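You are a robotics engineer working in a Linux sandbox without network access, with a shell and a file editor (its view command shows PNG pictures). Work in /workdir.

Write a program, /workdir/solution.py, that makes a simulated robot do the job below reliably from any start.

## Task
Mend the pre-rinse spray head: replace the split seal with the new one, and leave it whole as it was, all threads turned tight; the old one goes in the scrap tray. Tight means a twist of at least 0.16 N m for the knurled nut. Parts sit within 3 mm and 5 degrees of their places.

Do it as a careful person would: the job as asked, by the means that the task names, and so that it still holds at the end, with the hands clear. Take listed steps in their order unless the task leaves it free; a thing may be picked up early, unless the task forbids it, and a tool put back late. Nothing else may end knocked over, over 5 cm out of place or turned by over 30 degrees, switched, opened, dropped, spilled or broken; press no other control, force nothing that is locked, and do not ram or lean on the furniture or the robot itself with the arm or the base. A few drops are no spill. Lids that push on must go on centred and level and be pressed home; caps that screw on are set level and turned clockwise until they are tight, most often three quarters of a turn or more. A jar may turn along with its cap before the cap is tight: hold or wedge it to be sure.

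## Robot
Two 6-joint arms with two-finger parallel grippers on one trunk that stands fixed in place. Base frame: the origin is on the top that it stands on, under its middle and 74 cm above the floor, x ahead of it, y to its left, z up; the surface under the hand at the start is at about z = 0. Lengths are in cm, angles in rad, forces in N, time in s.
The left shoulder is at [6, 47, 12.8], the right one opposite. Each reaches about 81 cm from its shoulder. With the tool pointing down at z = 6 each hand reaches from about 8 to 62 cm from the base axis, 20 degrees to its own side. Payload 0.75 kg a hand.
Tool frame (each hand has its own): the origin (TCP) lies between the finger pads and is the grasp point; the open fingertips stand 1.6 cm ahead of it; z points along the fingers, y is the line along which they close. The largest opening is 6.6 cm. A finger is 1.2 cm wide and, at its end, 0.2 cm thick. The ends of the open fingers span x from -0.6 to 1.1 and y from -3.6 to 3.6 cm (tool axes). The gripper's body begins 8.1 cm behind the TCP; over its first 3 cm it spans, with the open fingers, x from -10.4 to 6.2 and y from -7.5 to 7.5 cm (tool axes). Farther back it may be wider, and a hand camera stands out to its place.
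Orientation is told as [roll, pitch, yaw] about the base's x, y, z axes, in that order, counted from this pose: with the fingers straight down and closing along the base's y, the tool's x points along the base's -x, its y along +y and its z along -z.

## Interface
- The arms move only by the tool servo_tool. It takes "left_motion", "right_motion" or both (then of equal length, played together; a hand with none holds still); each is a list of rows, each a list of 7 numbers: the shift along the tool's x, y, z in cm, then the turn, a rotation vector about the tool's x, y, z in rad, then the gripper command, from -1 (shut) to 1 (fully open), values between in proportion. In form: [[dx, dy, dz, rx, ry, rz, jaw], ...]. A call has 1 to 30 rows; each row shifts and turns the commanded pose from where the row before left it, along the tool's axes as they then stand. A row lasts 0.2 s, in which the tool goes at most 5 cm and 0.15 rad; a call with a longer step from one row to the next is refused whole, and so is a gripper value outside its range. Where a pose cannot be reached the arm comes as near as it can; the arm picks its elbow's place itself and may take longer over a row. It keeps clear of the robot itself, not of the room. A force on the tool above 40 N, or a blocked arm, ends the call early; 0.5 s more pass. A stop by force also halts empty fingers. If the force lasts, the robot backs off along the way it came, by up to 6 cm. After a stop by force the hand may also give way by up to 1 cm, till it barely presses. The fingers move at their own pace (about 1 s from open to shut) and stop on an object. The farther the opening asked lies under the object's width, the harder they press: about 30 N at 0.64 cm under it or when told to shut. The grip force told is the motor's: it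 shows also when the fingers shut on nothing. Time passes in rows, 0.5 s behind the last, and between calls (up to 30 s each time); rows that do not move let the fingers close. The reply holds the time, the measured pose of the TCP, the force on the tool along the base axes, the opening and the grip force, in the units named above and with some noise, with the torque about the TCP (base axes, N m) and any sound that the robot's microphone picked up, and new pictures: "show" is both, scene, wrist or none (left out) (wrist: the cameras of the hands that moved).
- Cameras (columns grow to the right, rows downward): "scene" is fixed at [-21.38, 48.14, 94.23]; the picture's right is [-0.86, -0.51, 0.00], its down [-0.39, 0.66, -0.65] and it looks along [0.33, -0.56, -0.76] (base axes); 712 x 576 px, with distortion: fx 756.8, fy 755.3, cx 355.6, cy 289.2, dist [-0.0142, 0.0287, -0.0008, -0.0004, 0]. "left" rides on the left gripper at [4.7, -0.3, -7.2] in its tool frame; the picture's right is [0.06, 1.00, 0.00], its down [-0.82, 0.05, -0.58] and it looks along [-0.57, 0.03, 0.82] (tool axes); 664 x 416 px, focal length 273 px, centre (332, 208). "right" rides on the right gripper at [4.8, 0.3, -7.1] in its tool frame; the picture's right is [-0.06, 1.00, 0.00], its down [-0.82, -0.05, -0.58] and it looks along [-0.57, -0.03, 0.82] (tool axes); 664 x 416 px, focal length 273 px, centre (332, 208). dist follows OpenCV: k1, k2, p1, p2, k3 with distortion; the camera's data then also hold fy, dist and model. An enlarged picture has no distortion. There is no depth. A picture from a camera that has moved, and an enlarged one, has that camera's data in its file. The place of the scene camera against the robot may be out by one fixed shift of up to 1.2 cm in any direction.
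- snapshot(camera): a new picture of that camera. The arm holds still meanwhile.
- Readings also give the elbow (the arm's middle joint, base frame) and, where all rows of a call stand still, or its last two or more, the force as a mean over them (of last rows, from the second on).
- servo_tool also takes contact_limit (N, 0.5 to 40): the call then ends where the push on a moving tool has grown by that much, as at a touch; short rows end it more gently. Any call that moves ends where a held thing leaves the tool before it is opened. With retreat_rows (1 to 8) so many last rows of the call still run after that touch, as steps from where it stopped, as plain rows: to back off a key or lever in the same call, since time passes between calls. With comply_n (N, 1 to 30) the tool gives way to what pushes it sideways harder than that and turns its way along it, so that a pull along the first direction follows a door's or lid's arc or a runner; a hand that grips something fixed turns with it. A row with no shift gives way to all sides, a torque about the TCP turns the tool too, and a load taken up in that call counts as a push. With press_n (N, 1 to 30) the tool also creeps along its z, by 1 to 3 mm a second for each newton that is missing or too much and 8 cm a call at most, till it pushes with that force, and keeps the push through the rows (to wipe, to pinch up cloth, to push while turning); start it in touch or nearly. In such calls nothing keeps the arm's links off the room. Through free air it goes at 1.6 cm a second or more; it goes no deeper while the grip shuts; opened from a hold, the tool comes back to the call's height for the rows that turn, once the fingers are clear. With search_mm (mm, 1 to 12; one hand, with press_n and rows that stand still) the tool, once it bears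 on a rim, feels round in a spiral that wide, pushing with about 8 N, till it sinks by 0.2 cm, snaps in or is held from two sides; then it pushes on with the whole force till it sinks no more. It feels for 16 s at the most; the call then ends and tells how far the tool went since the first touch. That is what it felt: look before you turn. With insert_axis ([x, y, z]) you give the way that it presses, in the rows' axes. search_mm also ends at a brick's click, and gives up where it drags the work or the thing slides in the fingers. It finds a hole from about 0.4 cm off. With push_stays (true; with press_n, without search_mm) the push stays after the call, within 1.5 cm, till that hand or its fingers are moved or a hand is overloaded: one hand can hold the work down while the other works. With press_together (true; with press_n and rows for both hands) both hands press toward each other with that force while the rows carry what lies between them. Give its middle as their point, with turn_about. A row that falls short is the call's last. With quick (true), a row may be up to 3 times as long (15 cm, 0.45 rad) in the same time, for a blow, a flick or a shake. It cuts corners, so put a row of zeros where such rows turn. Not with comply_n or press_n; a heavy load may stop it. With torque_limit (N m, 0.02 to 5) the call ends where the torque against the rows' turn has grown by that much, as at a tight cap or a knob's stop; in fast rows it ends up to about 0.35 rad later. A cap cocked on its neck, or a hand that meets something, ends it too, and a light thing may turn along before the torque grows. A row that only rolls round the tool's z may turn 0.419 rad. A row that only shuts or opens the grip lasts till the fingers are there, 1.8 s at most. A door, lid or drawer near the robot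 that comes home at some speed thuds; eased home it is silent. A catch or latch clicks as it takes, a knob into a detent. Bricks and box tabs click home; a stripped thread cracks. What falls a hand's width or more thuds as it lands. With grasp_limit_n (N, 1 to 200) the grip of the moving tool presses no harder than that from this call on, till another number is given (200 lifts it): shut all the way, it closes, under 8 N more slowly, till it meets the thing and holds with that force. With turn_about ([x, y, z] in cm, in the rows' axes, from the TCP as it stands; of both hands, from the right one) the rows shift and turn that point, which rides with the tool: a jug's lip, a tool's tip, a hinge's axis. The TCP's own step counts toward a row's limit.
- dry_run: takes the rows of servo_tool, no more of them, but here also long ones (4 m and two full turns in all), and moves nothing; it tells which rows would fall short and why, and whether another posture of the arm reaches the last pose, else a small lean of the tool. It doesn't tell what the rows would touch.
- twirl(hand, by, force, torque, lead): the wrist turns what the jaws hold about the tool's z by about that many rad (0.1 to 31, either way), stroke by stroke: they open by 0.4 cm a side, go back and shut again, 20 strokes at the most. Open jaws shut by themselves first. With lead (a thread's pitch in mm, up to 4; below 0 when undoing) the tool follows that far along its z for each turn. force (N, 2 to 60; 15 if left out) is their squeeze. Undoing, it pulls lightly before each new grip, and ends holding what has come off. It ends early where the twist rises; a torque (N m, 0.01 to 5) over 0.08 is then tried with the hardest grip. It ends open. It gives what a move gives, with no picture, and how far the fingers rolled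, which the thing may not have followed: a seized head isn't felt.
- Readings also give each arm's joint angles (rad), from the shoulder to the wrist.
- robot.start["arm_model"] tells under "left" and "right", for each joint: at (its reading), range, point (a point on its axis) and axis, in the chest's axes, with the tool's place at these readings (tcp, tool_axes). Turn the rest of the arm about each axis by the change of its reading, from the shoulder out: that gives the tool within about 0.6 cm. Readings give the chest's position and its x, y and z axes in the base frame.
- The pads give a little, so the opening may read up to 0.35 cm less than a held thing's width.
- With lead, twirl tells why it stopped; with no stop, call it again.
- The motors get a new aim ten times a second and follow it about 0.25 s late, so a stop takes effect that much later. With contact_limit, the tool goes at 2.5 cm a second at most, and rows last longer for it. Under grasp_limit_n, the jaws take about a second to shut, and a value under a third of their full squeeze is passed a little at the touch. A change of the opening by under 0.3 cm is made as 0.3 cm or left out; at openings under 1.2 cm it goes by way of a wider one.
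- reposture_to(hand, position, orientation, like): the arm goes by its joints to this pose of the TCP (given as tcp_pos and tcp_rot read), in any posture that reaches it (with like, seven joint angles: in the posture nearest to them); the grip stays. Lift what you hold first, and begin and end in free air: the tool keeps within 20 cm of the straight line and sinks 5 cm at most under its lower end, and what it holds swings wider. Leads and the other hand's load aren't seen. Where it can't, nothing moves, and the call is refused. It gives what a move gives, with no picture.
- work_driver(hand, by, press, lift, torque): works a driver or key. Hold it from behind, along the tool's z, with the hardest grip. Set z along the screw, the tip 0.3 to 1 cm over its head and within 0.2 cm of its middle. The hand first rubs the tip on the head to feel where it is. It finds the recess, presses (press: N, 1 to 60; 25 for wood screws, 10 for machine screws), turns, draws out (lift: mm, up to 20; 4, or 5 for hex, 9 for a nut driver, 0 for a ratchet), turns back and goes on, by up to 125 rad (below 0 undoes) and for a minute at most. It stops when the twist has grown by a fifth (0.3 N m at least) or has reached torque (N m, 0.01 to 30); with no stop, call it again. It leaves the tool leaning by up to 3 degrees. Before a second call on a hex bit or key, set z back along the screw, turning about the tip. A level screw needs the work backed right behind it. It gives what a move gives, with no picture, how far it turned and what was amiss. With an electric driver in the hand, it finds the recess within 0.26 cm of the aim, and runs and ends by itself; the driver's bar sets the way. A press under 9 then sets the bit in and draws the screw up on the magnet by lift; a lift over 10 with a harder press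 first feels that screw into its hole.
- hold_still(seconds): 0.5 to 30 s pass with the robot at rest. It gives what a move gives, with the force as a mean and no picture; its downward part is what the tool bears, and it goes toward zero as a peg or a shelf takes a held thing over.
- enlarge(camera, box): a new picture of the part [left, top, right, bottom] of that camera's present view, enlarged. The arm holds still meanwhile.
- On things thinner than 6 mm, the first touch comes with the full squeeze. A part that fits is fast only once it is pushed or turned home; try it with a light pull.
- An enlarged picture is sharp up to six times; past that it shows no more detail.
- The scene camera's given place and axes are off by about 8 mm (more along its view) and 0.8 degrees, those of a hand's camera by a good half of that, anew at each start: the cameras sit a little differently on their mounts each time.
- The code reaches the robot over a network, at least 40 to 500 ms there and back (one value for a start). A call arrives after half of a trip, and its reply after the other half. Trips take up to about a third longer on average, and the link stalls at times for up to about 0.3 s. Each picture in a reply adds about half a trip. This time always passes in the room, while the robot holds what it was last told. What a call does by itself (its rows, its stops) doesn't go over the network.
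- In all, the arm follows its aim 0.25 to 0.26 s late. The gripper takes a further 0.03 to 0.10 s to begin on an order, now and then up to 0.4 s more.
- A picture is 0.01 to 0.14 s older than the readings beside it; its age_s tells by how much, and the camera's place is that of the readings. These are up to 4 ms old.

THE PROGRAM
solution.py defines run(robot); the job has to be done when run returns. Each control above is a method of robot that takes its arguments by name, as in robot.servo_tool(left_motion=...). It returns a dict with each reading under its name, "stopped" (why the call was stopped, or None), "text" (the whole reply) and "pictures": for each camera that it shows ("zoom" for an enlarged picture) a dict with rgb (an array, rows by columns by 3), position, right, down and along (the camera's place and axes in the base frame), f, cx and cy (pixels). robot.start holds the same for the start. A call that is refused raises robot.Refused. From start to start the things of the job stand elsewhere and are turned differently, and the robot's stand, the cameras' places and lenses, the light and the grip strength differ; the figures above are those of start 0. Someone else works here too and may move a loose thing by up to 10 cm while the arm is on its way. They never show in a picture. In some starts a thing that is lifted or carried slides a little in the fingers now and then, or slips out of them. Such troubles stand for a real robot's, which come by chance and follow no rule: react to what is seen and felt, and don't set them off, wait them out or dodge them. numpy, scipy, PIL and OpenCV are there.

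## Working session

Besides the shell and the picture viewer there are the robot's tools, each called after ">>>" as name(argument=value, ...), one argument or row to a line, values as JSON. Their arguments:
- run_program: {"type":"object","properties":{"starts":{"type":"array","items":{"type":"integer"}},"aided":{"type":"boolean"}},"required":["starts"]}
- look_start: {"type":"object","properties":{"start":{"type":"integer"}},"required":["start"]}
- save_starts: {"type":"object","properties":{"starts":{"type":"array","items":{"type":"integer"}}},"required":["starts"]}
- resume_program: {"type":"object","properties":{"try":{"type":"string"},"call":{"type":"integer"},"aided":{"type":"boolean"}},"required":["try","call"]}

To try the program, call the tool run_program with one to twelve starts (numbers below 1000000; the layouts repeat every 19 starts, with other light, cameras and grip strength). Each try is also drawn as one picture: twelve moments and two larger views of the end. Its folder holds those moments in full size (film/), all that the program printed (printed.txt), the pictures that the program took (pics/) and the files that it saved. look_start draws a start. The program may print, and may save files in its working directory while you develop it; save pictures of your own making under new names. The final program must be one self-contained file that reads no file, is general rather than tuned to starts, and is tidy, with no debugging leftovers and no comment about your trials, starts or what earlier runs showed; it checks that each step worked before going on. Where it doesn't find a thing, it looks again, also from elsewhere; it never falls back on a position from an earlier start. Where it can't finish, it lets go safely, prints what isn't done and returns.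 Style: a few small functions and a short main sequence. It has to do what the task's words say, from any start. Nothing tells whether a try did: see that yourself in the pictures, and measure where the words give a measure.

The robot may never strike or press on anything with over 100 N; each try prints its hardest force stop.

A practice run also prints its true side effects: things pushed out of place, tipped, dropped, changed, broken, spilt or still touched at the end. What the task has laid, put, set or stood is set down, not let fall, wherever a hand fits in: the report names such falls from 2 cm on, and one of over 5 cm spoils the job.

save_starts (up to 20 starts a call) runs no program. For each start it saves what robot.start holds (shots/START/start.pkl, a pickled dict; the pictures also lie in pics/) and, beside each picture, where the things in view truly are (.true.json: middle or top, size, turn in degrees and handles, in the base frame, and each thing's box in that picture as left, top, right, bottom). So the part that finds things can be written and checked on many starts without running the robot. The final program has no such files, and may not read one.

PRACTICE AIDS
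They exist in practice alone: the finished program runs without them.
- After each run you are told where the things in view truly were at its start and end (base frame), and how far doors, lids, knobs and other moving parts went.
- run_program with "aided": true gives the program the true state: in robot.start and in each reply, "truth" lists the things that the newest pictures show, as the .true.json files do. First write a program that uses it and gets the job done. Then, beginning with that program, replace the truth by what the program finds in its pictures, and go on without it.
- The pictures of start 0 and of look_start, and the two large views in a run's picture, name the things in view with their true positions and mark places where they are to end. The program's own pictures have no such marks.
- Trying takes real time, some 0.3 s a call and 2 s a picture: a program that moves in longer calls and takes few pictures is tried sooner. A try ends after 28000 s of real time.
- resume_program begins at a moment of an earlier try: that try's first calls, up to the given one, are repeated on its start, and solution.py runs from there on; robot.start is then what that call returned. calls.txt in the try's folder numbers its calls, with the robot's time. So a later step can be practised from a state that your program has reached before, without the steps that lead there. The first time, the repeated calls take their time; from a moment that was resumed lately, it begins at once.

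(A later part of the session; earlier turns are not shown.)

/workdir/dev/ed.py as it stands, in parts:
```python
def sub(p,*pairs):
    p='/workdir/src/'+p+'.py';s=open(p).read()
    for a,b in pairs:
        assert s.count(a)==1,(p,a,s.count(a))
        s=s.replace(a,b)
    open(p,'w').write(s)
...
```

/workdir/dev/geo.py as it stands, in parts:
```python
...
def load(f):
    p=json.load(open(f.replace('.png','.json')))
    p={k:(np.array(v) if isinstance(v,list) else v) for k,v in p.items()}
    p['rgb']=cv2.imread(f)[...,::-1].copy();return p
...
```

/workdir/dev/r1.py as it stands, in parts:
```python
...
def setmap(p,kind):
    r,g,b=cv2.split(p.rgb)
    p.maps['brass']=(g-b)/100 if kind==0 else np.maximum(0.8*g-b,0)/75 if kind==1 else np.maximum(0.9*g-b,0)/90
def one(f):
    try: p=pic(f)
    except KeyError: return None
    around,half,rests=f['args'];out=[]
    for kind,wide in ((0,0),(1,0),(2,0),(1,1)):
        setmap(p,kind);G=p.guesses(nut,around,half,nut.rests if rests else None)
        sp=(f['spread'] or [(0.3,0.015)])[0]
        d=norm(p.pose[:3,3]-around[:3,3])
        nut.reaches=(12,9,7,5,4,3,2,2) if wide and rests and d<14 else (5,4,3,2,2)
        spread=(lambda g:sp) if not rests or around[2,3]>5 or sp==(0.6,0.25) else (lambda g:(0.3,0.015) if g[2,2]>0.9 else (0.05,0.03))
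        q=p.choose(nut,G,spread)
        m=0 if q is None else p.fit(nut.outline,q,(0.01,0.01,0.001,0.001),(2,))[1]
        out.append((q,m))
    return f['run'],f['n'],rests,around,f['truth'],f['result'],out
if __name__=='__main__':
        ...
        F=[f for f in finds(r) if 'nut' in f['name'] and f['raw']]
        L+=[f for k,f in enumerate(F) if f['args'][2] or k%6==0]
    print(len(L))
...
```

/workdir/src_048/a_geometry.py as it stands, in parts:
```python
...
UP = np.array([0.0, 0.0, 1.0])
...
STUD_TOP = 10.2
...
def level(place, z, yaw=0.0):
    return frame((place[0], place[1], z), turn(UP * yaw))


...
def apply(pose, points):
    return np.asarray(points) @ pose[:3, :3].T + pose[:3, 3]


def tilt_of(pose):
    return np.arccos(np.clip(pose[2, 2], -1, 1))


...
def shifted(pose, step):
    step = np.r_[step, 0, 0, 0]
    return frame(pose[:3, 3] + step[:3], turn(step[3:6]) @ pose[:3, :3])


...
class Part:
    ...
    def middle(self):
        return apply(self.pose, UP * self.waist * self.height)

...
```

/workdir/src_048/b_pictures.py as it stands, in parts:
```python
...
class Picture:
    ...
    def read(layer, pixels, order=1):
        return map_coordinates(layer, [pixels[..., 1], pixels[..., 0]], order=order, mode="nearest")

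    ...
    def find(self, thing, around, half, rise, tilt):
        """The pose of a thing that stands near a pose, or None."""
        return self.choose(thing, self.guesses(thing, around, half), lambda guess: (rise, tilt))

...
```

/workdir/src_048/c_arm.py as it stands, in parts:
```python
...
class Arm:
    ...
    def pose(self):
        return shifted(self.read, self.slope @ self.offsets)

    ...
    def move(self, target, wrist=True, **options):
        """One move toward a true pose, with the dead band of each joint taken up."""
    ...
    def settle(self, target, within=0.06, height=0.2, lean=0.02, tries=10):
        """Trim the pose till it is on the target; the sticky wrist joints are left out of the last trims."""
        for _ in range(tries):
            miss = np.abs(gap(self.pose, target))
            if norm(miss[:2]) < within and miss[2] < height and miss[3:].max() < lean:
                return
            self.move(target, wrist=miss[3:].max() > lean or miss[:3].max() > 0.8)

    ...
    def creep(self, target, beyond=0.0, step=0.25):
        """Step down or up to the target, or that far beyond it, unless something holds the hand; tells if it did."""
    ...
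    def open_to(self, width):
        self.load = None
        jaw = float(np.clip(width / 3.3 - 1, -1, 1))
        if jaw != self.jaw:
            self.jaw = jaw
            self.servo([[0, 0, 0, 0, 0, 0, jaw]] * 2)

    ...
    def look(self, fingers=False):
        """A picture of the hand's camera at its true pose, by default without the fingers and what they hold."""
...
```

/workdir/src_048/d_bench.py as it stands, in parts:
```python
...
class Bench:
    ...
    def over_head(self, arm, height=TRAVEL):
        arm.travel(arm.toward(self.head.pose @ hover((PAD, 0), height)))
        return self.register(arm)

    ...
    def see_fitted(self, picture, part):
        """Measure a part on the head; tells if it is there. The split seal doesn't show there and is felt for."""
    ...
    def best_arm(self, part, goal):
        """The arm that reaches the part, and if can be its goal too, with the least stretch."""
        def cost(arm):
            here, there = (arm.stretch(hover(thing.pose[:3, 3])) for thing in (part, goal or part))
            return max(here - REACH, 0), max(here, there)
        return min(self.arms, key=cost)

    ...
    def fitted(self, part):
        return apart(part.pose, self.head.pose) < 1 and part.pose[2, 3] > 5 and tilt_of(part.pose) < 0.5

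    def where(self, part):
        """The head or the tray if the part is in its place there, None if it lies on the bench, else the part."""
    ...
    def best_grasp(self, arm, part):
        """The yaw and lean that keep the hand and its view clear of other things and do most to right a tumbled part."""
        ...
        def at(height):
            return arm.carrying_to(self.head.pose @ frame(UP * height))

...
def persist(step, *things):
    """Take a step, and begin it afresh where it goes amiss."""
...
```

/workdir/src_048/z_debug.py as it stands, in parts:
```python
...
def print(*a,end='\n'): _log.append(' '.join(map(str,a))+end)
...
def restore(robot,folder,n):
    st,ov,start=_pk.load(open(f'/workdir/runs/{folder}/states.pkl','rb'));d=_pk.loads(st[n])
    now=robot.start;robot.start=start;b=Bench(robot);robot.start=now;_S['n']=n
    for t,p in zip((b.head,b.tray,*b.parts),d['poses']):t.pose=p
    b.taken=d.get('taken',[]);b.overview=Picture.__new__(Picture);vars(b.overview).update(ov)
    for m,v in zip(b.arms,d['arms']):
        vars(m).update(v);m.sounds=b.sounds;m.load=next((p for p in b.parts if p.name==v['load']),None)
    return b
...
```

```bash
cd /workdir; cat > dev/e2.py <<'E'
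import sys;sys.path.insert(0,'/workdir/dev')
from ed import sub
sub('c_arm',('''        if self.pose[2, 3] < height - 0.7:
            self.move(shifted(self.pose, UP * (height - self.pose[2, 3])), pace=2)
''','''        try:
            if self.pose[2, 3] < height - 0.7:
                self.move(shifted(self.pose, UP * (height - self.pose[2, 3])), pace=2)
        except Retry:    # what holds the hand down is let go
            self.open_to(self.width + 1.6)
            raise
'''),
('''        self.load, part.moved, part.misses, part.tries = part, True, [], []
''','''        self.load, part.moved, part.fallen, part.misses, part.tries = part, True, False, [], []
'''))
sub('d_bench',
('''                if self.where(part) is goal and not (goal is self.tray and part.fallen):
                    return
                if self.best_arm(part, goal) is not arm:
                    continue
''','''                if self.where(part) is goal and (goal is self.head or not part.fallen):    # what fell is set down properly
                    return
                if self.best_arm(part, goal) is not arm:
                    continue
                part.fallen &= goal is None
'''),
('''        fitted, choice, part.fallen = self.fitted(part), self.best_grasp(arm, part), False
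''','''        fitted, choice = self.fitted(part), self.best_grasp(arm, part)
'''),
('''        except Retry:
            if part is self.old and part.moved:
                part.pose[2, 3] = 0
            raise
''','''        except Retry:
            part.misses.append(part.pose)
            if part is self.old and part.moved:
                part.pose = level(part.middle(), 0)
            raise
'''),
('''        for height in sorted({STUD_TOP + 0.8, part.entry + 0.8}, reverse=True):
            arm.settle(at(height), 0.15, 0.3)
            arm.look()
        arm.settle(at(part.entry + 0.6), 0.05, 0.3)
        arm.creep(at(part.seat + part.play), beyond=0.6)
''','''        arm.settle(at(STUD_TOP + 0.8), 0.15, 0.3)
        if part.entry == STUD_TOP or not lower(STUD_TOP + 0.6, part.entry + 0.8):
            lower(part.entry + 0.6, part.seat + part.play, beyond=0.6)
'''),
('''        def caught():
''','''        def lower(start, end, **options):
            arm.look()
            arm.settle(at(start), 0.05, 0.3)
            return arm.creep(at(end), **options)

        def caught():
'''),
('''            self.over_head(arm)
            if self.see_fitted(self.over_head(arm, 14), part):
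                return
''','''            self.over_head(arm)
            if any(self.see_fitted(self.over_head(arm, height), part) for height in (14, 17, 21)):
                return
'''))
E
python3 dev/e2.py; cat dev/ed.py; cat /tmp/bash_jobs.1000/9c662bde62db/stdout | tail -2
```

```text
def sub(p,*pairs):
    p='/workdir/src/'+p+'.py';s=open(p).read()
    for a,b in pairs:
        assert s.count(a)==1,(p,a,s.count(a))
        s=s.replace(a,b)
    open(p,'w').write(s)
def cut(p,start,end,new):
    p='/workdir/src/'+p+'.py';s=open(p).read()
    a=s.index(start);b=s.index(end,a+1) if end else len(s)
    open(p,'w').write(s[:a]+new+s[b:])
2
777
```

```bash
cd /workdir; cat > dev/r2.py <<'E'
from dev.f1 import *
R=pickle.load(open('/workdir/dev/r1.pkl','rb'))
D=[[],[],[],[]];M=[[],[],[],[]]
for run,n,rests,around,truth,res,out in R:
    c=[None if q is None else apply(q,UP*1.05) for q,m in out]
    same=all((x is None)==(c[0] is None) and (x is None or norm(x-c[0])<0.4) for x in c)
    if not same:
        print(run,n,int(rests),around[2,3].round(1),truth and (truth[0]['centre'],truth[0].get('tilt')),*['|  -' if q is None else f'| {x.round(1)} {np.degrees(tilt_of(q)):.0f} {m:.2f}' for x,(q,m) in zip(c,out)])
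    elif c[0] is not None:
        for k in range(4): D[k].append(np.r_[c[k]-c[0],rests]);M[k].append(out[k][1])
for k in range(4):
    d=np.array(D[k])
    for r in (0,1): e=d[d[:,3]==r];print(k,r,len(e),e[:,:3].mean(0).round(3),e[:,:3].std(0).round(3),np.percentile(np.array(M[k])[d[:,3]==r],[0,2,10,50]))
E
python3 -m dev.r2 | cut -c1-230
```

```text
040_start33 533 1 0.0 ([21.8, 3.0, 10.4], 69) | [24.8 -1.9  1.1] 105 0.64 | [24.1 -1.5  1.4] 95 0.46 |  - | [24.1 -1.5  1.4] 95 0.46
040_start33 547 1 -0.0 ([21.8, 3.0, 10.4], 69) | [24.6 11.4  1.1] 179 0.60 | [24.5 11.3  1.3] 90 0.66 | [24.5 11.5  1.6] 65 0.69 | [24.5 11.3  1.3] 90 0.66
040_start33 557 1 -0.0 ([21.8, 3.0, 10.4], 69) |  - | [24.6 33.7  2.1] 91 0.77 | [24.9 33.8  2.2] 69 0.82 | [24.6 33.7  2.1] 91 0.77
040_start33 560 1 0.0 ([21.8, 3.0, 10.4], 69) | [31.5 -2.2  1.6] 65 0.61 | [31.8 -2.5  1.3] 90 0.68 | [31.8 -2.3  1.3] 90 0.67 | [31.8 -2.5  1.3] 90 0.68
040_start33 563 1 0.0 ([21.8, 3.0, 10.4], 69) | [24.8 -2.2  0.9] 106 0.60 | [24.9 -2.3  0.8] 112 0.66 | [24.8 -1.8  0.9] 112 0.55 | [24.9 -2.3  0.8] 112 0.66
040_start33 577 1 -0.0 ([21.8, 3.0, 10.4], 69) | [25.   8.6  0.8] 102 0.66 | [25.3  8.3  1.3] 97 0.60 | [26.9  9.4  1.3] 107 0.56 | [25.3  8.3  1.3] 97 0.60
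040_start33 590 1 0.0 ([21.8, 3.0, 10.4], 69) |  - | [16.3  6.8  1.3] 132 0.66 | [16.2  6.8  1. ] 111 0.50 | [16.3  6.8  1.3] 132 0.66
040_start33 602 1 0.0 ([21.8, 3.0, 10.4], 69) |  - | [18.8 -1.8  1.6] 70 0.73 | [19.2 -1.4  2. ] 50 0.71 | [18.8 -1.8  1.6] 70 0.73
040_start33 643 1 0.0 ([21.8, 3.0, 10.4], 69) |  - | [18.8 -1.6  2. ] 64 0.56 | [19.2 -1.7  2.1] 68 0.64 | [18.8 -1.6  2. ] 64 0.56
041_start35 672 1 -0.0 ([24.8, 18.6, 1.3], 90) | [22.6 20.1  1.2] 93 0.33 |  - |  - |  -
042_start47 522 1 -0.0 ([21.4, -16.5, 1.1], 0) | [ 21.7 -14.3   0.4] 0 1.00 | [ 21.8 -14.3   1.1] 176 0.62 | [ 21.7 -14.3   0.5] 0 1.00 | [ 21.8 -14.3   1.1] 176 0.62
046_start65 601 1 -0.0 ([24.1, -23.6, 1.2], 67) | [ 23.2 -23.4   1.6] 67 1.00 | [ 23.2 -24.1   1.6] 66 0.91 | [ 23.2 -23.4   1.6] 67 1.00 | [ 23.2 -24.1   1.6] 66 0.91
046_start66 164 1 -0.0 ([21.2, -16.5, 1.1], 0) | [ 21.7 -15.9   0.5] 0 1.00 | [ 21.8 -16.    1.1] 177 0.66 | [ 21.7 -15.9   0.5] 0 1.00 | [ 21.8 -16.    1.1] 177 0.66
046_start66 491 1 -0.0 ([21.2, -16.5, 1.1], 0) | [ 21.8 -15.9   0.5] 0 1.00 | [ 21.9 -15.9   1. ] 178 0.63 | [ 21.8 -15.9   0.5] 0 1.00 | [ 21.9 -15.9   1. ] 178 0.63
046_start67 152 1 -0.0 ([22.3, -26.4, 1.1], 0) | [ 21.4 -26.9   0.5] 0 1.00 | [ 21.5 -26.9   1.1] 176 0.62 | [ 21.4 -26.9   0.4] 0 1.00 | [ 21.5 -26.9   1.1] 176 0.62
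046_start67 490 1 -0.0 ([22.3, -26.4, 1.1], 0) | [ 21.4 -26.9   0.5] 0 1.00 | [ 21.5 -26.9   1.1] 176 0.62 | [ 21.4 -26.9   0.4] 0 1.00 | [ 21.5 -26.9   1.1] 176 0.62
046_start69 170 1 -0.0 ([21.4, -28.0, 1.1], 0) | [ 21.5 -28.9   0.3] 0 1.00 | [ 21.5 -28.9   1.1] 175 0.62 | [ 21.5 -28.9   0.4] 0 1.00 | [ 21.5 -28.9   1.1] 175 0.62
046_start69 564 1 -0.0 ([21.4, -28.0, 1.1], 0) | [ 21.4 -28.9   0.4] 0 1.00 | [ 21.4 -28.9   1.1] 175 0.62 | [ 21.4 -28.9   0.4] 0 1.00 | [ 21.4 -28.9   1.1] 175 0.62
047_start75 174 1 -0.0 ([22.4, -28.0, 1.1], 0) | [ 22.  -28.5   0.5] 0 1.00 | [ 22.1 -28.5   1. ] 176 0.62 | [ 22.  -28.5   0.5] 0 1.00 | [ 22.1 -28.5   1. ] 176 0.62
047_start75 524 1 -0.0 ([22.4, -28.0, 1.1], 0) | [ 22.  -28.5   0.5] 0 1.00 | [ 22.1 -28.5   1. ] 176 0.62 | [ 22.  -28.5   0.5] 0 1.00 | [ 22.1 -28.5   1. ] 176 0.62
047_start79 158 1 0.0 ([24.7, -7.3, 1.2], 90) | [25.2 -7.5  1. ] 87 0.65 | [25.4 -7.3  0.6] 87 0.97 | [25.3 -7.4  0.8] 87 0.95 | [25.4 -7.3  0.6] 87 0.97
048_start82 173 1 9.2 ([12.5, 3.2, 10.5], 69) |  - | [13.   5.5 10.1] 87 0.61 | [13.   5.5 10.2] 87 0.69 | [13.1  5.6 10. ] 78 0.47
048_start86 155 1 9.2 ([71.3, -92.3, -72.7], 90) | [ 21.7 -13.5  11.7] 45 0.57 |  - |  - |  -
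048_start86 159 1 10.1 ([71.3, -92.3, -72.7], 90) | [ 20.1 -12.4  11.4] 80 0.77 |  - |  - |  -
048_start86 167 1 9.2 ([71.3, -92.3, -72.7], 90) | [ 21.7 -13.4  11.9] 39 0.61 |  - |  - |  -
048_start86 175 1 9.2 ([71.3, -92.3, -72.7], 90) | [ 21.7 -13.4  11.9] 38 0.58 |  - |  - |  -
048_start86 178 1 10.3 ([71.3, -92.3, -72.7], 90) | [ 21.5 -13.6  12.8] 38 0.57 |  - |  - |  -
048_start86 181 1 11.2 ([71.3, -92.3, -72.7], 90) | [ 20.5 -13.4  13. ] 9 0.83 |  - |  - |  -
048_start86 200 1 9.2 ([71.3, -92.3, -72.7], 90) | [ 21.7 -13.5  11.9] 40 0.62 |  - |  - |  -
048_start86 203 1 10.3 ([71.3, -92.3, -72.7], 90) | [ 21.6 -13.3  12.9] 37 0.60 |  - |  - |  -
048_start86 206 1 11.3 ([71.3, -92.3, -72.7], 90) | [ 21.4 -13.1  13.3] 47 0.83 |  - |  - |  -
048_start86 227 1 9.2 ([71.3, -92.3, -72.7], 90) | [ 21.7 -13.5  11.8] 42 0.62 |  - |  - |  -
048_start86 233 1 10.2 ([71.3, -92.3, -72.7], 90) | [ 20.1 -12.4  11.3] 15 0.81 |  - |  - |  -
048_start86 243 1 9.2 ([71.3, -92.3, -72.7], 90) | [ 21.7 -13.4  12.1] 40 0.65 |  - |  - |  -
048_start86 246 1 10.4 ([71.3, -92.3, -72.7], 90) | [ 21.8 -13.4  13.3] 31 0.56 |  - |  - |  -
048_start86 249 1 11.7 ([71.3, -92.3, -72.7], 90) | [ 21.3 -13.3  13.1] 3 0.86 |  - |  - |  -
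048_start86 266 1 9.2 ([71.3, -92.3, -72.7], 90) | [ 21.7 -13.4  11.9] 42 0.62 |  - |  - |  -
048_start86 270 1 10.3 ([71.3, -92.3, -72.7], 90) | [ 19.9 -13.9  11.3] 17 0.79 |  - |  - |  -
048_start86 278 1 9.2 ([71.3, -92.3, -72.7], 90) | [ 21.7 -13.5  11.9] 40 0.62 |  - |  - |  -
048_start86 282 1 10.3 ([71.3, -92.3, -72.7], 90) | [ 20.7 -12.1  11. ] 16 0.65 |  - |  - |  -
048_start86 287 1 9.2 ([71.3, -92.3, -72.7], 90) | [ 21.7 -13.5  11.9] 41 0.62 |  - |  - |  -
048_start86 291 1 10.3 ([71.3, -92.3, -72.7], 90) | [ 22.1 -13.3  12.9] 37 0.58 |  - |  - |  -
048_start86 293 1 11.3 ([71.3, -92.3, -72.7], 90) | [ 22.  -13.2  13.1] 12 0.77 |  - |  - |  -
048_start86 310 1 9.2 ([71.3, -92.3, -72.7], 90) | [ 21.7 -13.4  11.9] 42 0.57 |  - |  - |  -
048_start86 314 1 10.3 ([71.3, -92.3, -72.7], 90) | [ 19.9 -14.6  11.6] 80 0.78 |  - |  - |  -
048_start86 322 1 9.2 ([71.3, -92.3, -72.7], 90) | [ 21.7 -13.5  12. ] 41 0.62 |  - |  - |  -
048_start86 327 1 10.3 ([71.3, -92.3, -72.7], 90) | [ 22.1 -12.1  13.2] 58 0.58 |  - |  - |  -
048_start86 330 1 11.5 ([71.3, -92.3, -72.7], 90) | [ 22.1 -11.6  13.1] 73 0.69 |  - |  - |  -
048_start89 186 1 9.2 ([33.4, -7.2, 10.5], 68) | [34. -7. 10.] 60 0.86 | [34.7 -6.4 10.1] 108 0.70 | [34.1 -6.9  9.9] 60 0.90 | [34.7 -6.4 10.1] 107 0.69
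0 0 407 [0. 0. 0.] [0. 0. 0.] [0.71 0.79 0.83 0.91]
0 1 294 [0. 0. 0.] [0. 0. 0.] [0.54 0.73 0.91 1.  ]
1 0 407 [ 0.02 -0.01 -0.16] [0.02 0.08 0.05] [0.77 0.85 0.87 0.96]
1 1 294 [ 0.01 -0.   -0.06] [0.02 0.03 0.07] [0.56 0.71 0.88 1.  ]
2 0 407 [ 0.02 -0.01 -0.13] [0.02 0.07 0.04] [0.76 0.81 0.85 0.94]
2 1 294 [-0.   -0.    0.01] [0.01 0.02 0.04] [0.59 0.77 0.93 1.  ]
3 0 407 [ 0.02 -0.01 -0.16] [0.02 0.08 0.05] [0.77 0.85 0.87 0.96]
3 1 294 [ 0.01 -0.   -0.06] [0.02 0.03 0.07] [0.56 0.71 0.89 1.  ]
```

```bash
cd /workdir; python3 - <<'E'
from dev.f1 import *
R=pickle.load(open('/workdir/dev/r1.pkl','rb'))
for k in (0,2):
    for lo,hi in ((9.8,9.95),(9.95,10.25),(10.25,10.7)):
        e=np.array([np.r_[apply(out[k][0],UP*1.05)[2]-t[0]['centre'][2],out[k][0][:2,3]-a[:2,3]] for run,n,rests,a,t,res,out in R if not rests and t and out[k][0] is not None and a[2,3]<9.3 and lo<t[0]['centre'][2]<=hi])
        print(k,lo,len(e),e.mean(0).round(3),e.std(0).round(3),e[:,0].min().round(2),e[:,0].max().round(2),norm(e[:,1:],axis=1).max().round(2))
E
grep -h "tight" -B1 runs/048_start8[0-5]/log.txt | grep -o "([-0-9.]*) .*" | cut -c1-330
```

```text
0 9.8 87 [ 0.03 -0.01  0.07] [0.04 0.07 0.06] -0.08 0.12 0.33
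0 9.95 129 [-0.14 -0.02  0.02] [0.06 0.05 0.13] -0.28 0.05 0.54
0 10.25 181 [-0.2  -0.02  0.01] [0.06 0.05 0.14] -0.36 -0.08 0.38
2 9.8 87 [-0.06 -0.02  0.07] [0.04 0.07 0.06] -0.19 0.03 0.28
2 9.95 129 [-0.28 -0.    0.01] [0.06 0.05 0.2 ] -0.41 -0.07 0.56
2 10.25 181 [-0.35  0.01  0.01] [0.06 0.05 0.23] -0.49 -0.2 0.42
(0.58) 0.06 (0.50) 0.04 (0.41) 0.07 (0.42) 0.04 (0.34) 0.08 (0.26) 0.05 (0.20) 0.02 (0.16) 0.06 (0.16) -0.00 (0.10) 0.05 (0.05) 0.06 (0.02) 0.04 (-0.04) 0.01 (-0.12) 0.02 (-0.09) (0.01) 0.18 0.18 0.22 0.20 0.22 0.19 0.24 0.28 0.30 0.30 
(0.52) 0.05 (0.40) 0.07 (0.35) 0.08 (0.37) 0.08 (0.29) 0.06 (0.26) 0.07 (0.21) 0.02 (0.20) 0.06 (0.11) 0.04 (0.13) 0.08 (0.01) 0.08 (0.00) 0.01 (-0.10) 0.02 (0.05) 0.09 (-0.09) (-0.01) 0.17 0.24 0.26 0.28 0.26 0.34 0.31 
(0.57) 0.04 (0.45) 0.04 (0.38) 0.04 (0.31) 0.03 (0.27) 0.07 (0.16) 0.02 (0.19) 0.04 (0.06) 0.04 (0.02) 0.06 (-0.02) 0.06 (-0.02) 0.07 (-0.13) 0.04 (-0.20) 0.06 (-0.19) 0.11 (-0.27) (-0.11) 0.21 0.24 0.21 0.24 0.31 0.28 0.32 0.31 
```

```bash
cd /workdir; python3 - <<'E'
s=open('dev/r1.py').read()
s=s.replace("np.maximum(0.8*g-b,0)/75 if kind==1 else np.maximum(0.9*g-b,0)/90","(g-b-15)/100 if kind==1 else (0.87*g-b)/90")
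s=s.replace("((0,0),(1,0),(2,0),(1,1))","((0,0),(1,0),(2,0))").replace("out.append((q,m))","out.append((q,m))\n    out.append(out[0])")
s=s.replace("if f['args'][2] or k%6==0]","if (f['args'][2] and (k%5==0 or f['args'][0][2,3]>5 or r[-2:] in ('79','65','47','66','67','35'))) or k%24==0]")
open('dev/r1.py','w').write(s)
E
time OMP_NUM_THREADS=1 python3 -m dev.r1; python3 -m dev.r2 | cut -c1-200
```

```text
299
040_start35 557 1 -0.0 ([16.3, 20.1, 1.3], 90) | [14.2 21.7  1.4] 54 0.82 | [14.2 21.7  1.4] 54 0.82 | [14.2 22.2  0.3] 93 1.00 | [14.2 21.7  1.4] 54 0.82
041_start35 658 1 -0.0 ([24.8, 18.6, 1.3], 90) | [22.7 20.1  1.2] 91 0.81 | [22.7 20.1  1.2] 91 0.81 |  - | [22.7 20.1  1.2] 91 0.81
041_start35 672 1 -0.0 ([24.8, 18.6, 1.3], 90) | [22.6 20.1  1.2] 93 0.33 | [22.6 20.1  1.2] 93 0.33 |  - | [22.6 20.1  1.2] 93 0.33
048_start82 173 1 9.2 ([12.5, 3.2, 10.5], 69) |  - |  - | [13.3  5.8  9.4] 53 0.62 |  -
048_start86 155 1 9.2 ([71.3, -92.3, -72.7], 90) | [ 21.7 -13.5  11.7] 45 0.57 |  - |  - | [ 21.7 -13.5  11.7] 45 0.57
048_start86 159 1 10.1 ([71.3, -92.3, -72.7], 90) | [ 20.1 -12.4  11.4] 80 0.77 |  - |  - | [ 20.1 -12.4  11.4] 80 0.77
048_start86 167 1 9.2 ([71.3, -92.3, -72.7], 90) | [ 21.7 -13.4  11.9] 39 0.61 |  - |  - | [ 21.7 -13.4  11.9] 39 0.61
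048_start86 175 1 9.2 ([71.3, -92.3, -72.7], 90) | [ 21.7 -13.4  11.9] 38 0.58 |  - |  - | [ 21.7 -13.4  11.9] 38 0.58
048_start86 178 1 10.3 ([71.3, -92.3, -72.7], 90) | [ 21.5 -13.6  12.8] 38 0.57 |  - |  - | [ 21.5 -13.6  12.8] 38 0.57
048_start86 181 1 11.2 ([71.3, -92.3, -72.7], 90) | [ 20.5 -13.4  13. ] 9 0.83 |  - |  - | [ 20.5 -13.4  13. ] 9 0.83
048_start86 200 1 9.2 ([71.3, -92.3, -72.7], 90) | [ 21.7 -13.5  11.9] 40 0.62 |  - |  - | [ 21.7 -13.5  11.9] 40 0.62
048_start86 203 1 10.3 ([71.3, -92.3, -72.7], 90) | [ 21.6 -13.3  12.9] 37 0.60 |  - |  - | [ 21.6 -13.3  12.9] 37 0.60
048_start86 206 1 11.3 ([71.3, -92.3, -72.7], 90) | [ 21.4 -13.1  13.3] 47 0.83 |  - |  - | [ 21.4 -13.1  13.3] 47 0.83
048_start86 227 1 9.2 ([71.3, -92.3, -72.7], 90) | [ 21.7 -13.5  11.8] 42 0.62 |  - |  - | [ 21.7 -13.5  11.8] 42 0.62
048_start86 233 1 10.2 ([71.3, -92.3, -72.7], 90) | [ 20.1 -12.4  11.3] 15 0.81 |  - |  - | [ 20.1 -12.4  11.3] 15 0.81
048_start86 243 1 9.2 ([71.3, -92.3, -72.7], 90) | [ 21.7 -13.4  12.1] 40 0.65 |  - |  - | [ 21.7 -13.4  12.1] 40 0.65
048_start86 246 1 10.4 ([71.3, -92.3, -72.7], 90) | [ 21.8 -13.4  13.3] 31 0.56 |  - |  - | [ 21.8 -13.4  13.3] 31 0.56
048_start86 249 1 11.7 ([71.3, -92.3, -72.7], 90) | [ 21.3 -13.3  13.1] 3 0.86 |  - |  - | [ 21.3 -13.3  13.1] 3 0.86
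048_start86 266 1 9.2 ([71.3, -92.3, -72.7], 90) | [ 21.7 -13.4  11.9] 42 0.62 |  - |  - | [ 21.7 -13.4  11.9] 42 0.62
048_start86 270 1 10.3 ([71.3, -92.3, -72.7], 90) | [ 19.9 -13.9  11.3] 17 0.79 |  - |  - | [ 19.9 -13.9  11.3] 17 0.79
048_start86 278 1 9.2 ([71.3, -92.3, -72.7], 90) | [ 21.7 -13.5  11.9] 40 0.62 |  - |  - | [ 21.7 -13.5  11.9] 40 0.62
048_start86 282 1 10.3 ([71.3, -92.3, -72.7], 90) | [ 20.7 -12.1  11. ] 16 0.65 |  - |  - | [ 20.7 -12.1  11. ] 16 0.65
048_start86 287 1 9.2 ([71.3, -92.3, -72.7], 90) | [ 21.7 -13.5  11.9] 41 0.62 |  - |  - | [ 21.7 -13.5  11.9] 41 0.62
048_start86 291 1 10.3 ([71.3, -92.3, -72.7], 90) | [ 22.1 -13.3  12.9] 37 0.58 |  - |  - | [ 22.1 -13.3  12.9] 37 0.58
048_start86 293 1 11.3 ([71.3, -92.3, -72.7], 90) | [ 22.  -13.2  13.1] 12 0.77 |  - |  - | [ 22.  -13.2  13.1] 12 0.77
048_start86 310 1 9.2 ([71.3, -92.3, -72.7], 90) | [ 21.7 -13.4  11.9] 42 0.57 |  - |  - | [ 21.7 -13.4  11.9] 42 0.57
048_start86 314 1 10.3 ([71.3, -92.3, -72.7], 90) | [ 19.9 -14.6  11.6] 80 0.78 |  - |  - | [ 19.9 -14.6  11.6] 80 0.78
048_start86 322 1 9.2 ([71.3, -92.3, -72.7], 90) | [ 21.7 -13.5  12. ] 41 0.62 |  - |  - | [ 21.7 -13.5  12. ] 41 0.62
048_start86 327 1 10.3 ([71.3, -92.3, -72.7], 90) | [ 22.1 -12.1  13.2] 58 0.58 |  - |  - | [ 22.1 -12.1  13.2] 58 0.58
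048_start86 330 1 11.5 ([71.3, -92.3, -72.7], 90) | [ 22.1 -11.6  13.1] 73 0.69 |  - |  - | [ 22.1 -11.6  13.1] 73 0.69
0 0 127 [0. 0. 0.] [0. 0. 0.] [0.87 0.9  0.94 0.98]
0 1 124 [0. 0. 0.] [0. 0. 0.] [0.54 0.68 0.83 1.  ]
1 0 127 [ 0. -0. -0.] [0. 0. 0.] [0.89 0.9  0.94 0.98]
1 1 124 [ 0. -0.  0.] [0.01 0.01 0.03] [0.54 0.71 0.83 1.  ]
2 0 127 [-0.  0. -0.] [0.01 0.01 0.01] [0.9  0.93 0.96 0.98]
2 1 124 [-0.01  0.    0.03] [0.02 0.02 0.04] [0.65 0.69 0.85 1.  ]
3 0 127 [0. 0. 0.] [0. 0. 0.] [0.87 0.9  0.94 0.98]
3 1 124 [0. 0. 0.] [0. 0. 0.] [0.54 0.68 0.83 1.  ]
real	2m45.584s
user	5m19.165s
sys	0m1.916s
```

```bash
cd /workdir; python3 - <<'E'
import sys;sys.path.insert(0,'/workdir/dev')
from ed import sub
sub('b_pictures',('"brass": (green - blue) / 100','"brass": (0.87 * green - blue) / 90'))
E
cat > dev/t_82.py <<'E'

def trial(robot):
    b=restore(robot,'048_start82',165)
    b.nut.fallen=b.nut.moved=True
    persist(b.bring,b.nut)
E
dev/mk dev/t_82.py
```

```text
1267 solution.py
```

>>> resume_program(
  try="048_start82",
  call=165,
  aided=true,
)

```text
start 82: the program ran to its end; ended at 287 s after 55 calls; force stops 0; side effects: none; picture: runs/050_start82/film.png
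truly, at the start (base frame, cm): new seal middle [5.5, -11.7, 0.5], turned 90.0 degrees; spray face middle [12.5, 2.0, 8.4], turned -90.0 degrees; bumper ring middle [12.5, 2.0, 7.7], turned -90.0 degrees; knurled nut middle [12.5, 2.0, 9.9], turned -90.0 degrees; spray scrap top [6.4, 22.8, 0.4], turned -96.0 degrees; leaflet middle [44.4, -4.4, 13.3], turned -80.0 degrees; scrap tray middle [6.4, 22.8, 1.3], turned -96.0 degrees
truly, at the end (base frame, cm): new seal middle [5.5, -11.7, 0.5], turned 90.0 degrees; spray face middle [12.5, 2.0, 8.4], turned -90.0 degrees; bumper ring middle [12.5, 2.0, 7.7], turned -92.0 degrees; knurled nut middle [20.5, 21.0, 1.1], turned 164.0 degrees; spray scrap top [6.4, 22.8, 0.4], turned -96.0 degrees; scrap tray middle [6.4, 22.8, 1.3], turned -96.0 degrees; tap spares box middle [51.5, -44.0, 5.0], turned -95.0 degrees; leaflet middle [44.4, -4.4, 13.3], turned -80.0 degrees
  find left knurled nut [165 0s]
   reg 0.95 err [-0.15  3.19  0.08 -1.03  5.98  2.24] z 16.5
   reg 0.95 err [-0.07  3.2   0.07 -1.01  5.94  2.81] z 14.1
   fitted knurled nut False 0.53 [ 0.15 -0.05  5.4  -0.48 -0.55 -0.52]
   reg 0.95 err [-0.14  3.27  0.09 -1.06  6.03  2.15] z 17.0
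   fitted knurled nut True 0.91 [  0.22   0.31   0.43 -53.32  51.62  78.71]
  pick left knurled nut [174 232s]
   grasp [-1.56 -0.68]
   sight knurled nut True 0.98 [12.71  5.53  8.35] tilt 64.5 72.0 z 16.5  true [12.5, 3.2, 10.5] tilt 69
   sight knurled nut True 0.92 [12.67  5.79  8.69] tilt 59.8 71.0 z 13.7  true [12.5, 3.2, 10.5] tilt 69
   creep True [-0.02  0.05  0.17] F [0.1, -2.6, 1.5]
   shut 2.42 28.1
  lay_down left knurled nut [202 260s]
   place [20.4 23.9  0. ] -1.4
   held knurled nut 1.0 [-0.6  -0.07  2.16] [26.9   1.95] w 2.4 bel [20.44 23.75 14.71]  true [20.4, 21.1, 15.1] tilt 34
   creep False [ 0.1  -0.08 -0.22] F [-4.4, 10.6, 0.7]
  find left knurled nut [216 281s]
   grasp [-0.64  0.  ]
   sight knurled nut True 1.0 [20.81 23.64 -0.65] tilt 0.3 0.0 z 16.0  true [20.5, 21.0, 1.1] tilt 0
```

```bash
cd /workdir; cut -c1-170 runs/050_start82/printed.txt | grep -v "  reg" | head -60
```

```text
  find left knurled nut [165 0s]
   fitted knurled nut False 0.53 [ 0.15 -0.05  5.4  -0.48 -0.55 -0.52]
   fitted knurled nut True 0.91 [  0.22   0.31   0.43 -53.32  51.62  78.71]
  pick left knurled nut [174 232s]
   grasp [-1.56 -0.68]
   sight knurled nut True 0.98 [12.71  5.53  8.35] tilt 64.5 72.0 z 16.5  true [12.5, 3.2, 10.5] tilt 69
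   sight knurled nut True 0.92 [12.67  5.79  8.69] tilt 59.8 71.0 z 13.7  true [12.5, 3.2, 10.5] tilt 69
   creep True [-0.02  0.05  0.17] F [0.1, -2.6, 1.5]
   shut 2.42 28.1
  lay_down left knurled nut [202 260s]
   place [20.4 23.9  0. ] -1.4
   held knurled nut 1.0 [-0.6  -0.07  2.16] [26.9   1.95] w 2.4 bel [20.44 23.75 14.71]  true [20.4, 21.1, 15.1] tilt 34
   creep False [ 0.1  -0.08 -0.22] F [-4.4, 10.6, 0.7]
  find left knurled nut [216 281s]
   grasp [-0.64  0.  ]
   sight knurled nut True 1.0 [20.81 23.64 -0.65] tilt 0.3 0.0 z 16.0  true [20.5, 21.0, 1.1] tilt 0
```

```bash
cd /workdir; dev/mk; cat > dev/sum.py <<'E'
import sys,glob,re
for d in sorted(glob.glob(f'/workdir/runs/{sys.argv[1]}_*'),key=lambda d:int(d.split('start')[1])):
    t=open(d+'/log.txt').read()
    ev=[re.sub(r'\(the readings.*|stopped in row \d+ \(\w+ hand\): |Again, since |the force on the tool passed its limit ','',l[l.find('Again'):])[:48] for l in t.split('\n') if 'Again' in l]
    tw=re.findall(r'tight ([\d.]+) \[(\d+) (\d+)s',t)
    print(d.split('/')[-1],'OK' if 'is mended' in t else 'FAIL '+str(re.findall('Stopped, since ([^.]*)',t)),tw,'search',t.count('search_mm'),len(ev),list(dict.fromkeys(ev))[:6])
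E
```

```text
1262 solution.py
```

>>> run_program(
  starts=[87,93,79,82,94,95,96,97,98,99],
  aided=true,
)

```text
start 87: the program ran to its end; ended at 1161 s after 779 calls; force stops 0; side effects: none; picture: runs/051_start87/film.png
truly, at the start (base frame, cm): new seal middle [23.6, -19.6, 0.5], turned -61.0 degrees; spray face middle [12.5, -3.0, 8.4], turned -90.0 degrees; bumper ring middle [12.5, -3.0, 7.7], turned -90.0 degrees; knurled nut middle [12.5, -3.0, 9.9], turned -90.0 degrees; spray scrap top [7.9, 26.0, 0.4], turned -105.0 degrees; leaflet middle [51.1, -8.9, 13.3], turned -93.0 degrees; scrap tray middle [7.9, 26.0, 1.3], turned -105.0 degrees
truly, at the end (base frame, cm): spray face middle [12.6, -3.0, 8.4], turned -94.0 degrees; bumper ring middle [12.5, -3.0, 7.7], turned -89.0 degrees; knurled nut middle [12.5, -3.0, 9.9], turned 90.0 degrees; split seal middle [7.8, 26.0, 0.9], turned -101.0 degrees; spray scrap top [7.9, 26.0, 0.4], turned -105.0 degrees; tap spares box middle [51.5, -49.0, 5.0], turned -95.0 degrees; scrap tray middle [7.9, 26.0, 1.3], turned -105.0 degrees
Again, since the split seal is stuck on the stud.
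The spray head is mended.

start 93: the program ran to its end; ended at 944 s after 753 calls; force stops 0; side effects: none; picture: runs/051_start93/film.png
truly, at the start (base frame, cm): new seal middle [7.6, -13.5, 0.5], turned 163.0 degrees; spray face middle [12.5, 7.0, 8.4], turned -90.0 degrees; bumper ring middle [12.5, 7.0, 7.7], turned -90.0 degrees; knurled nut middle [12.5, 7.0, 9.9], turned -90.0 degrees; spray scrap top [11.9, 25.7, 0.4], turned -106.0 degrees; scrap tray middle [11.9, 25.7, 1.3], turned -106.0 degrees; tap spares box middle [51.5, -39.0, 5.0], turned -95.0 degrees; leaflet middle [44.4, 13.4, 13.3], turned -104.0 degrees
truly, at the end (base frame, cm): spray face middle [12.5, 7.1, 8.4], turned -93.0 degrees; bumper ring middle [12.5, 7.0, 7.7], turned -90.0 degrees; knurled nut middle [12.5, 7.0, 9.9], turned 88.0 degrees; split seal middle [11.9, 25.7, 0.9], turned -77.0 degrees; spray scrap top [11.9, 25.6, 0.4], turned -106.0 degrees; tap spares box middle [51.5, -39.0, 5.0], turned -95.0 degrees; scrap tray middle [11.9, 25.6, 1.3], turned -106.0 degrees; leaflet middle [44.4, 13.4, 13.3], turned -104.0 degrees
The spray head is mended.

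start 79: the program ran to its end; ended at 904 s after 740 calls; force stops 0; side effects: none; picture: runs/051_start79/film.png
truly, at the start (base frame, cm): new seal middle [25.4, -6.5, 0.5], turned 41.0 degrees; spray face middle [17.5, -3.0, 8.4], turned -90.0 degrees; bumper ring middle [17.5, -3.0, 7.7], turned -90.0 degrees; knurled nut middle [17.5, -3.0, 9.9], turned -90.0 degrees; spray scrap top [13.7, 11.7, 0.4], turned -74.0 degrees; leaflet middle [46.2, -8.4, 13.3], turned -75.0 degrees; scrap tray middle [13.7, 11.7, 1.3], turned -74.0 degrees
truly, at the end (base frame, cm): spray face middle [17.5, -3.0, 8.4], turned -97.0 degrees; bumper ring middle [17.5, -3.0, 7.7], turned -87.0 degrees; knurled nut middle [17.5, -3.0, 9.9], turned 87.0 degrees; split seal middle [13.7, 11.7, 0.9], turned -90.0 degrees; spray scrap top [13.8, 11.5, 0.4], turned -74.0 degrees; tap spares box middle [56.5, -49.0, 5.0], turned -95.0 degrees
The spray head is mended.

start 82: the program ran to its end; ended at 883 s after 737 calls; force stops 0; side effects: none; picture: runs/051_start82/film.png
truly, at the start (base frame, cm): new seal middle [5.5, -11.7, 0.5], turned 90.0 degrees; spray face middle [12.5, 2.0, 8.4], turned -90.0 degrees; bumper ring middle [12.5, 2.0, 7.7], turned -90.0 degrees; knurled nut middle [12.5, 2.0, 9.9], turned -90.0 degrees; spray scrap top [6.4, 22.8, 0.4], turned -96.0 degrees; leaflet middle [44.4, -4.4, 13.3], turned -80.0 degrees; scrap tray middle [6.4, 22.8, 1.3], turned -96.0 degrees
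truly, at the end (base frame, cm): spray face middle [12.6, 2.0, 8.4], turned -106.0 degrees; bumper ring middle [12.5, 2.0, 7.7], turned -89.0 degrees; knurled nut middle [12.5, 2.0, 9.9], turned 99.0 degrees; split seal middle [6.4, 22.8, 0.9], turned -91.0 degrees; spray scrap top [6.4, 22.8, 0.4], turned -96.0 degrees; tap spares box middle [51.5, -44.0, 5.0], turned -95.0 degrees; scrap tray middle [6.4, 22.8, 1.3], turned -96.0 degrees
Again, since the spray face slipped out of the fingers.
The spray head is mended.

start 94: the program ran to its end; ended at 897 s after 725 calls; force stops 0; side effects: none; picture: runs/051_start94/film.png
truly, at the start (base frame, cm): new seal middle [16.0, -20.8, 0.5], turned 78.0 degrees; spray face middle [22.5, -13.0, 8.4], turned -90.0 degrees; bumper ring middle [22.5, -13.0, 7.7], turned -90.0 degrees; knurled nut middle [22.5, -13.0, 9.9], turned -90.0 degrees; spray scrap top [20.6, 10.9, 0.4], turned -56.0 degrees; scrap tray middle [20.6, 10.9, 1.3], turned -56.0 degrees; leaflet middle [62.2, -6.6, 13.3], turned -89.0 degrees
truly, at the end (base frame, cm): spray face middle [22.5, -13.1, 8.4], turned -90.0 degrees; bumper ring middle [22.5, -13.0, 7.7], turned -90.0 degrees; knurled nut middle [22.5, -13.0, 9.9], turned 103.0 degrees; split seal middle [20.5, 10.9, 0.9], turned -83.0 degrees; spray scrap top [20.6, 10.8, 0.4], turned -56.0 degrees; tap spares box middle [61.5, -59.0, 5.0], turned -95.0 degrees
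The spray head is mended.

start 95: the program ran to its end; ended at 1005 s after 724 calls; force stops 0; side effects: none; picture: runs/051_start95/film.png
truly, at the start (base frame, cm): new seal middle [6.5, -14.9, 0.5], turned -117.0 degrees; spray face middle [17.5, -8.0, 8.4], turned -90.0 degrees; bumper ring middle [17.5, -8.0, 7.7], turned -90.0 degrees; knurled nut middle [17.5, -8.0, 9.9], turned -90.0 degrees; spray scrap top [15.1, 6.9, 0.4], turned -110.0 degrees; leaflet middle [53.6, -8.1, 13.3], turned -86.0 degrees
truly, at the end (base frame, cm): spray face middle [17.5, -8.1, 8.4], turned -94.0 degrees; bumper ring middle [17.5, -8.0, 7.7], turned -90.0 degrees; knurled nut middle [17.5, -8.0, 9.9], turned 77.0 degrees; split seal middle [15.0, 6.9, 0.9], turned -105.0 degrees; spray scrap top [15.1, 6.9, 0.4], turned -110.0 degrees; tap spares box middle [56.5, -54.0, 5.0], turned -95.0 degrees
The spray head is mended.

start 96: the program ran to its end; ended at 1039 s after 748 calls; force stops 0; side effects: none; picture: runs/051_start96/film.png
truly, at the start (base frame, cm): new seal middle [10.2, -14.7, 0.5], turned 115.0 degrees; spray face middle [12.5, 7.0, 8.4], turned -90.0 degrees; bumper ring middle [12.5, 7.0, 7.7], turned -90.0 degrees; knurled nut middle [12.5, 7.0, 9.9], turned -90.0 degrees; spray scrap top [3.6, 24.9, 0.4], turned -74.0 degrees; tap spares box middle [51.5, -39.0, 5.0], turned -95.0 degrees; leaflet middle [45.2, 11.0, 13.3], turned -106.0 degrees; scrap tray middle [3.6, 24.9, 1.3], turned -74.0 degrees
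truly, at the end (base frame, cm): spray face middle [12.5, 7.1, 8.4], turned -100.0 degrees; bumper ring middle [12.5, 7.0, 7.7], turned -91.0 degrees; knurled nut middle [12.5, 7.0, 9.9], turned 111.0 degrees; split seal middle [3.4, 25.0, 0.9], turned -89.0 degrees; spray scrap top [3.6, 24.9, 0.4], turned -74.0 degrees; tap spares box middle [51.5, -39.0, 5.0], turned -95.0 degrees; scrap tray middle [3.6, 24.9, 1.3], turned -74.0 degrees; leaflet middle [45.2, 11.0, 13.3], turned -106.0 degrees
Again, since the vice isn't plain to see.
The spray head is mended.

start 97: the program ran to its end; ended at 886 s after 742 calls; force stops 0; side effects: none; picture: runs/051_start97/film.png
truly, at the start (base frame, cm): new seal middle [14.7, -24.7, 0.5], turned 139.0 degrees; spray face middle [12.5, -8.0, 8.4], turned -90.0 degrees; bumper ring middle [12.5, -8.0, 7.7], turned -90.0 degrees; knurled nut middle [12.5, -8.0, 9.9], turned -90.0 degrees; spray scrap top [16.7, 8.6, 0.4], turned -112.0 degrees; tap spares box middle [51.5, -54.0, 5.0], turned -95.0 degrees
truly, at the end (base frame, cm): spray face middle [12.5, -8.0, 8.4], turned -97.0 degrees; bumper ring middle [12.5, -8.0, 7.7], turned -89.0 degrees; knurled nut middle [12.5, -8.0, 9.9], turned 88.0 degrees; split seal middle [16.6, 8.5, 0.9], turned -7.0 degrees; spray scrap top [16.7, 8.6, 0.4], turned -112.0 degrees; tap spares box middle [51.5, -54.0, 5.0], turned -95.0 degrees
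The spray head is mended.

start 98: the program ran to its end; ended at 1157 s after 720 calls; force stops 0; side effects: none; picture: runs/051_start98/film.png
truly, at the start (base frame, cm): new seal middle [25.4, -6.5, 0.5], turned 41.0 degrees; spray face middle [17.5, -3.0, 8.4], turned -90.0 degrees; bumper ring middle [17.5, -3.0, 7.7], turned -90.0 degrees; knurled nut middle [17.5, -3.0, 9.9], turned -90.0 degrees; spray scrap top [13.7, 11.6, 0.4], turned -74.0 degrees; leaflet middle [46.2, -8.4, 13.3], turned -75.0 degrees; scrap tray middle [13.7, 11.6, 1.3], turned -74.0 degrees
truly, at the end (base frame, cm): spray face middle [17.5, -3.0, 8.4], turned -89.0 degrees; bumper ring middle [17.5, -3.0, 7.7], turned -87.0 degrees; knurled nut middle [17.5, -3.0, 9.9], turned 71.0 degrees; split seal middle [13.6, 11.7, 0.9], turned -79.0 degrees; spray scrap top [13.7, 11.6, 0.4], turned -74.0 degrees; tap spares box middle [56.5, -49.0, 5.0], turned -95.0 degrees
Again, since the bumper ring is no longer under the hand.
The spray head is mended.

start 99: the program ran to its end; ended at 881 s after 769 calls; force stops 0; side effects: none; picture: runs/051_start99/film.png
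truly, at the start (base frame, cm): new seal middle [30.7, -15.0, 0.5], turned 177.0 degrees; spray face middle [22.5, 7.0, 8.4], turned -90.0 degrees; bumper ring middle [22.5, 7.0, 7.7], turned -90.0 degrees; knurled nut middle [22.5, 7.0, 9.9], turned -90.0 degrees; spray scrap top [27.4, 20.9, 0.4], turned -109.0 degrees; scrap tray middle [27.4, 20.9, 1.3], turned -109.0 degrees; leaflet middle [55.2, -4.3, 13.3], turned -99.0 degrees; tap spares box middle [61.5, -39.0, 5.0], turned -95.0 degrees
truly, at the end (base frame, cm): spray face middle [22.5, 7.0, 8.4], turned -96.0 degrees; bumper ring middle [22.5, 7.0, 7.7], turned -91.0 degrees; knurled nut middle [22.5, 7.0, 9.9], turned 75.0 degrees; split seal middle [27.2, 21.0, 0.9], turned -91.0 degrees; spray scrap top [27.4, 20.9, 0.4], turned -109.0 degrees; scrap tray middle [27.4, 20.9, 1.3], turned -109.0 degrees; tap spares box middle [61.5, -39.0, 5.0], turned -95.0 degrees
The spray head is mended.
```

```bash
cd /workdir; python3 dev/sum.py 051
```

```text
051_start79 OK [('0.33', '717', '867')] search 2 0 []
051_start82 OK [('0.33', '720', '860')] search 2 1 ['the spray face slipped out of the fingers.']
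051_start87 OK [('0.35', '756', '1117')] search 1 1 ['the split seal is stuck on the stud.']
051_start93 OK [('0.34', '738', '923')] search 0 0 []
051_start94 OK [('0.37', '704', '862')] search 1 0 []
051_start95 OK [('0.41', '701', '963')] search 1 0 []
051_start96 OK [('0.31', '732', '1015')] search 1 2 ["the vice isn't plain to see."]
051_start97 OK [('0.35', '720', '850')] search 2 0 []
051_start98 OK [('0.33', '698', '1112')] search 1 1 ['the bumper ring is no longer under the hand.']
051_start99 OK [('0.37', '753', '862')] search 1 0 []
```

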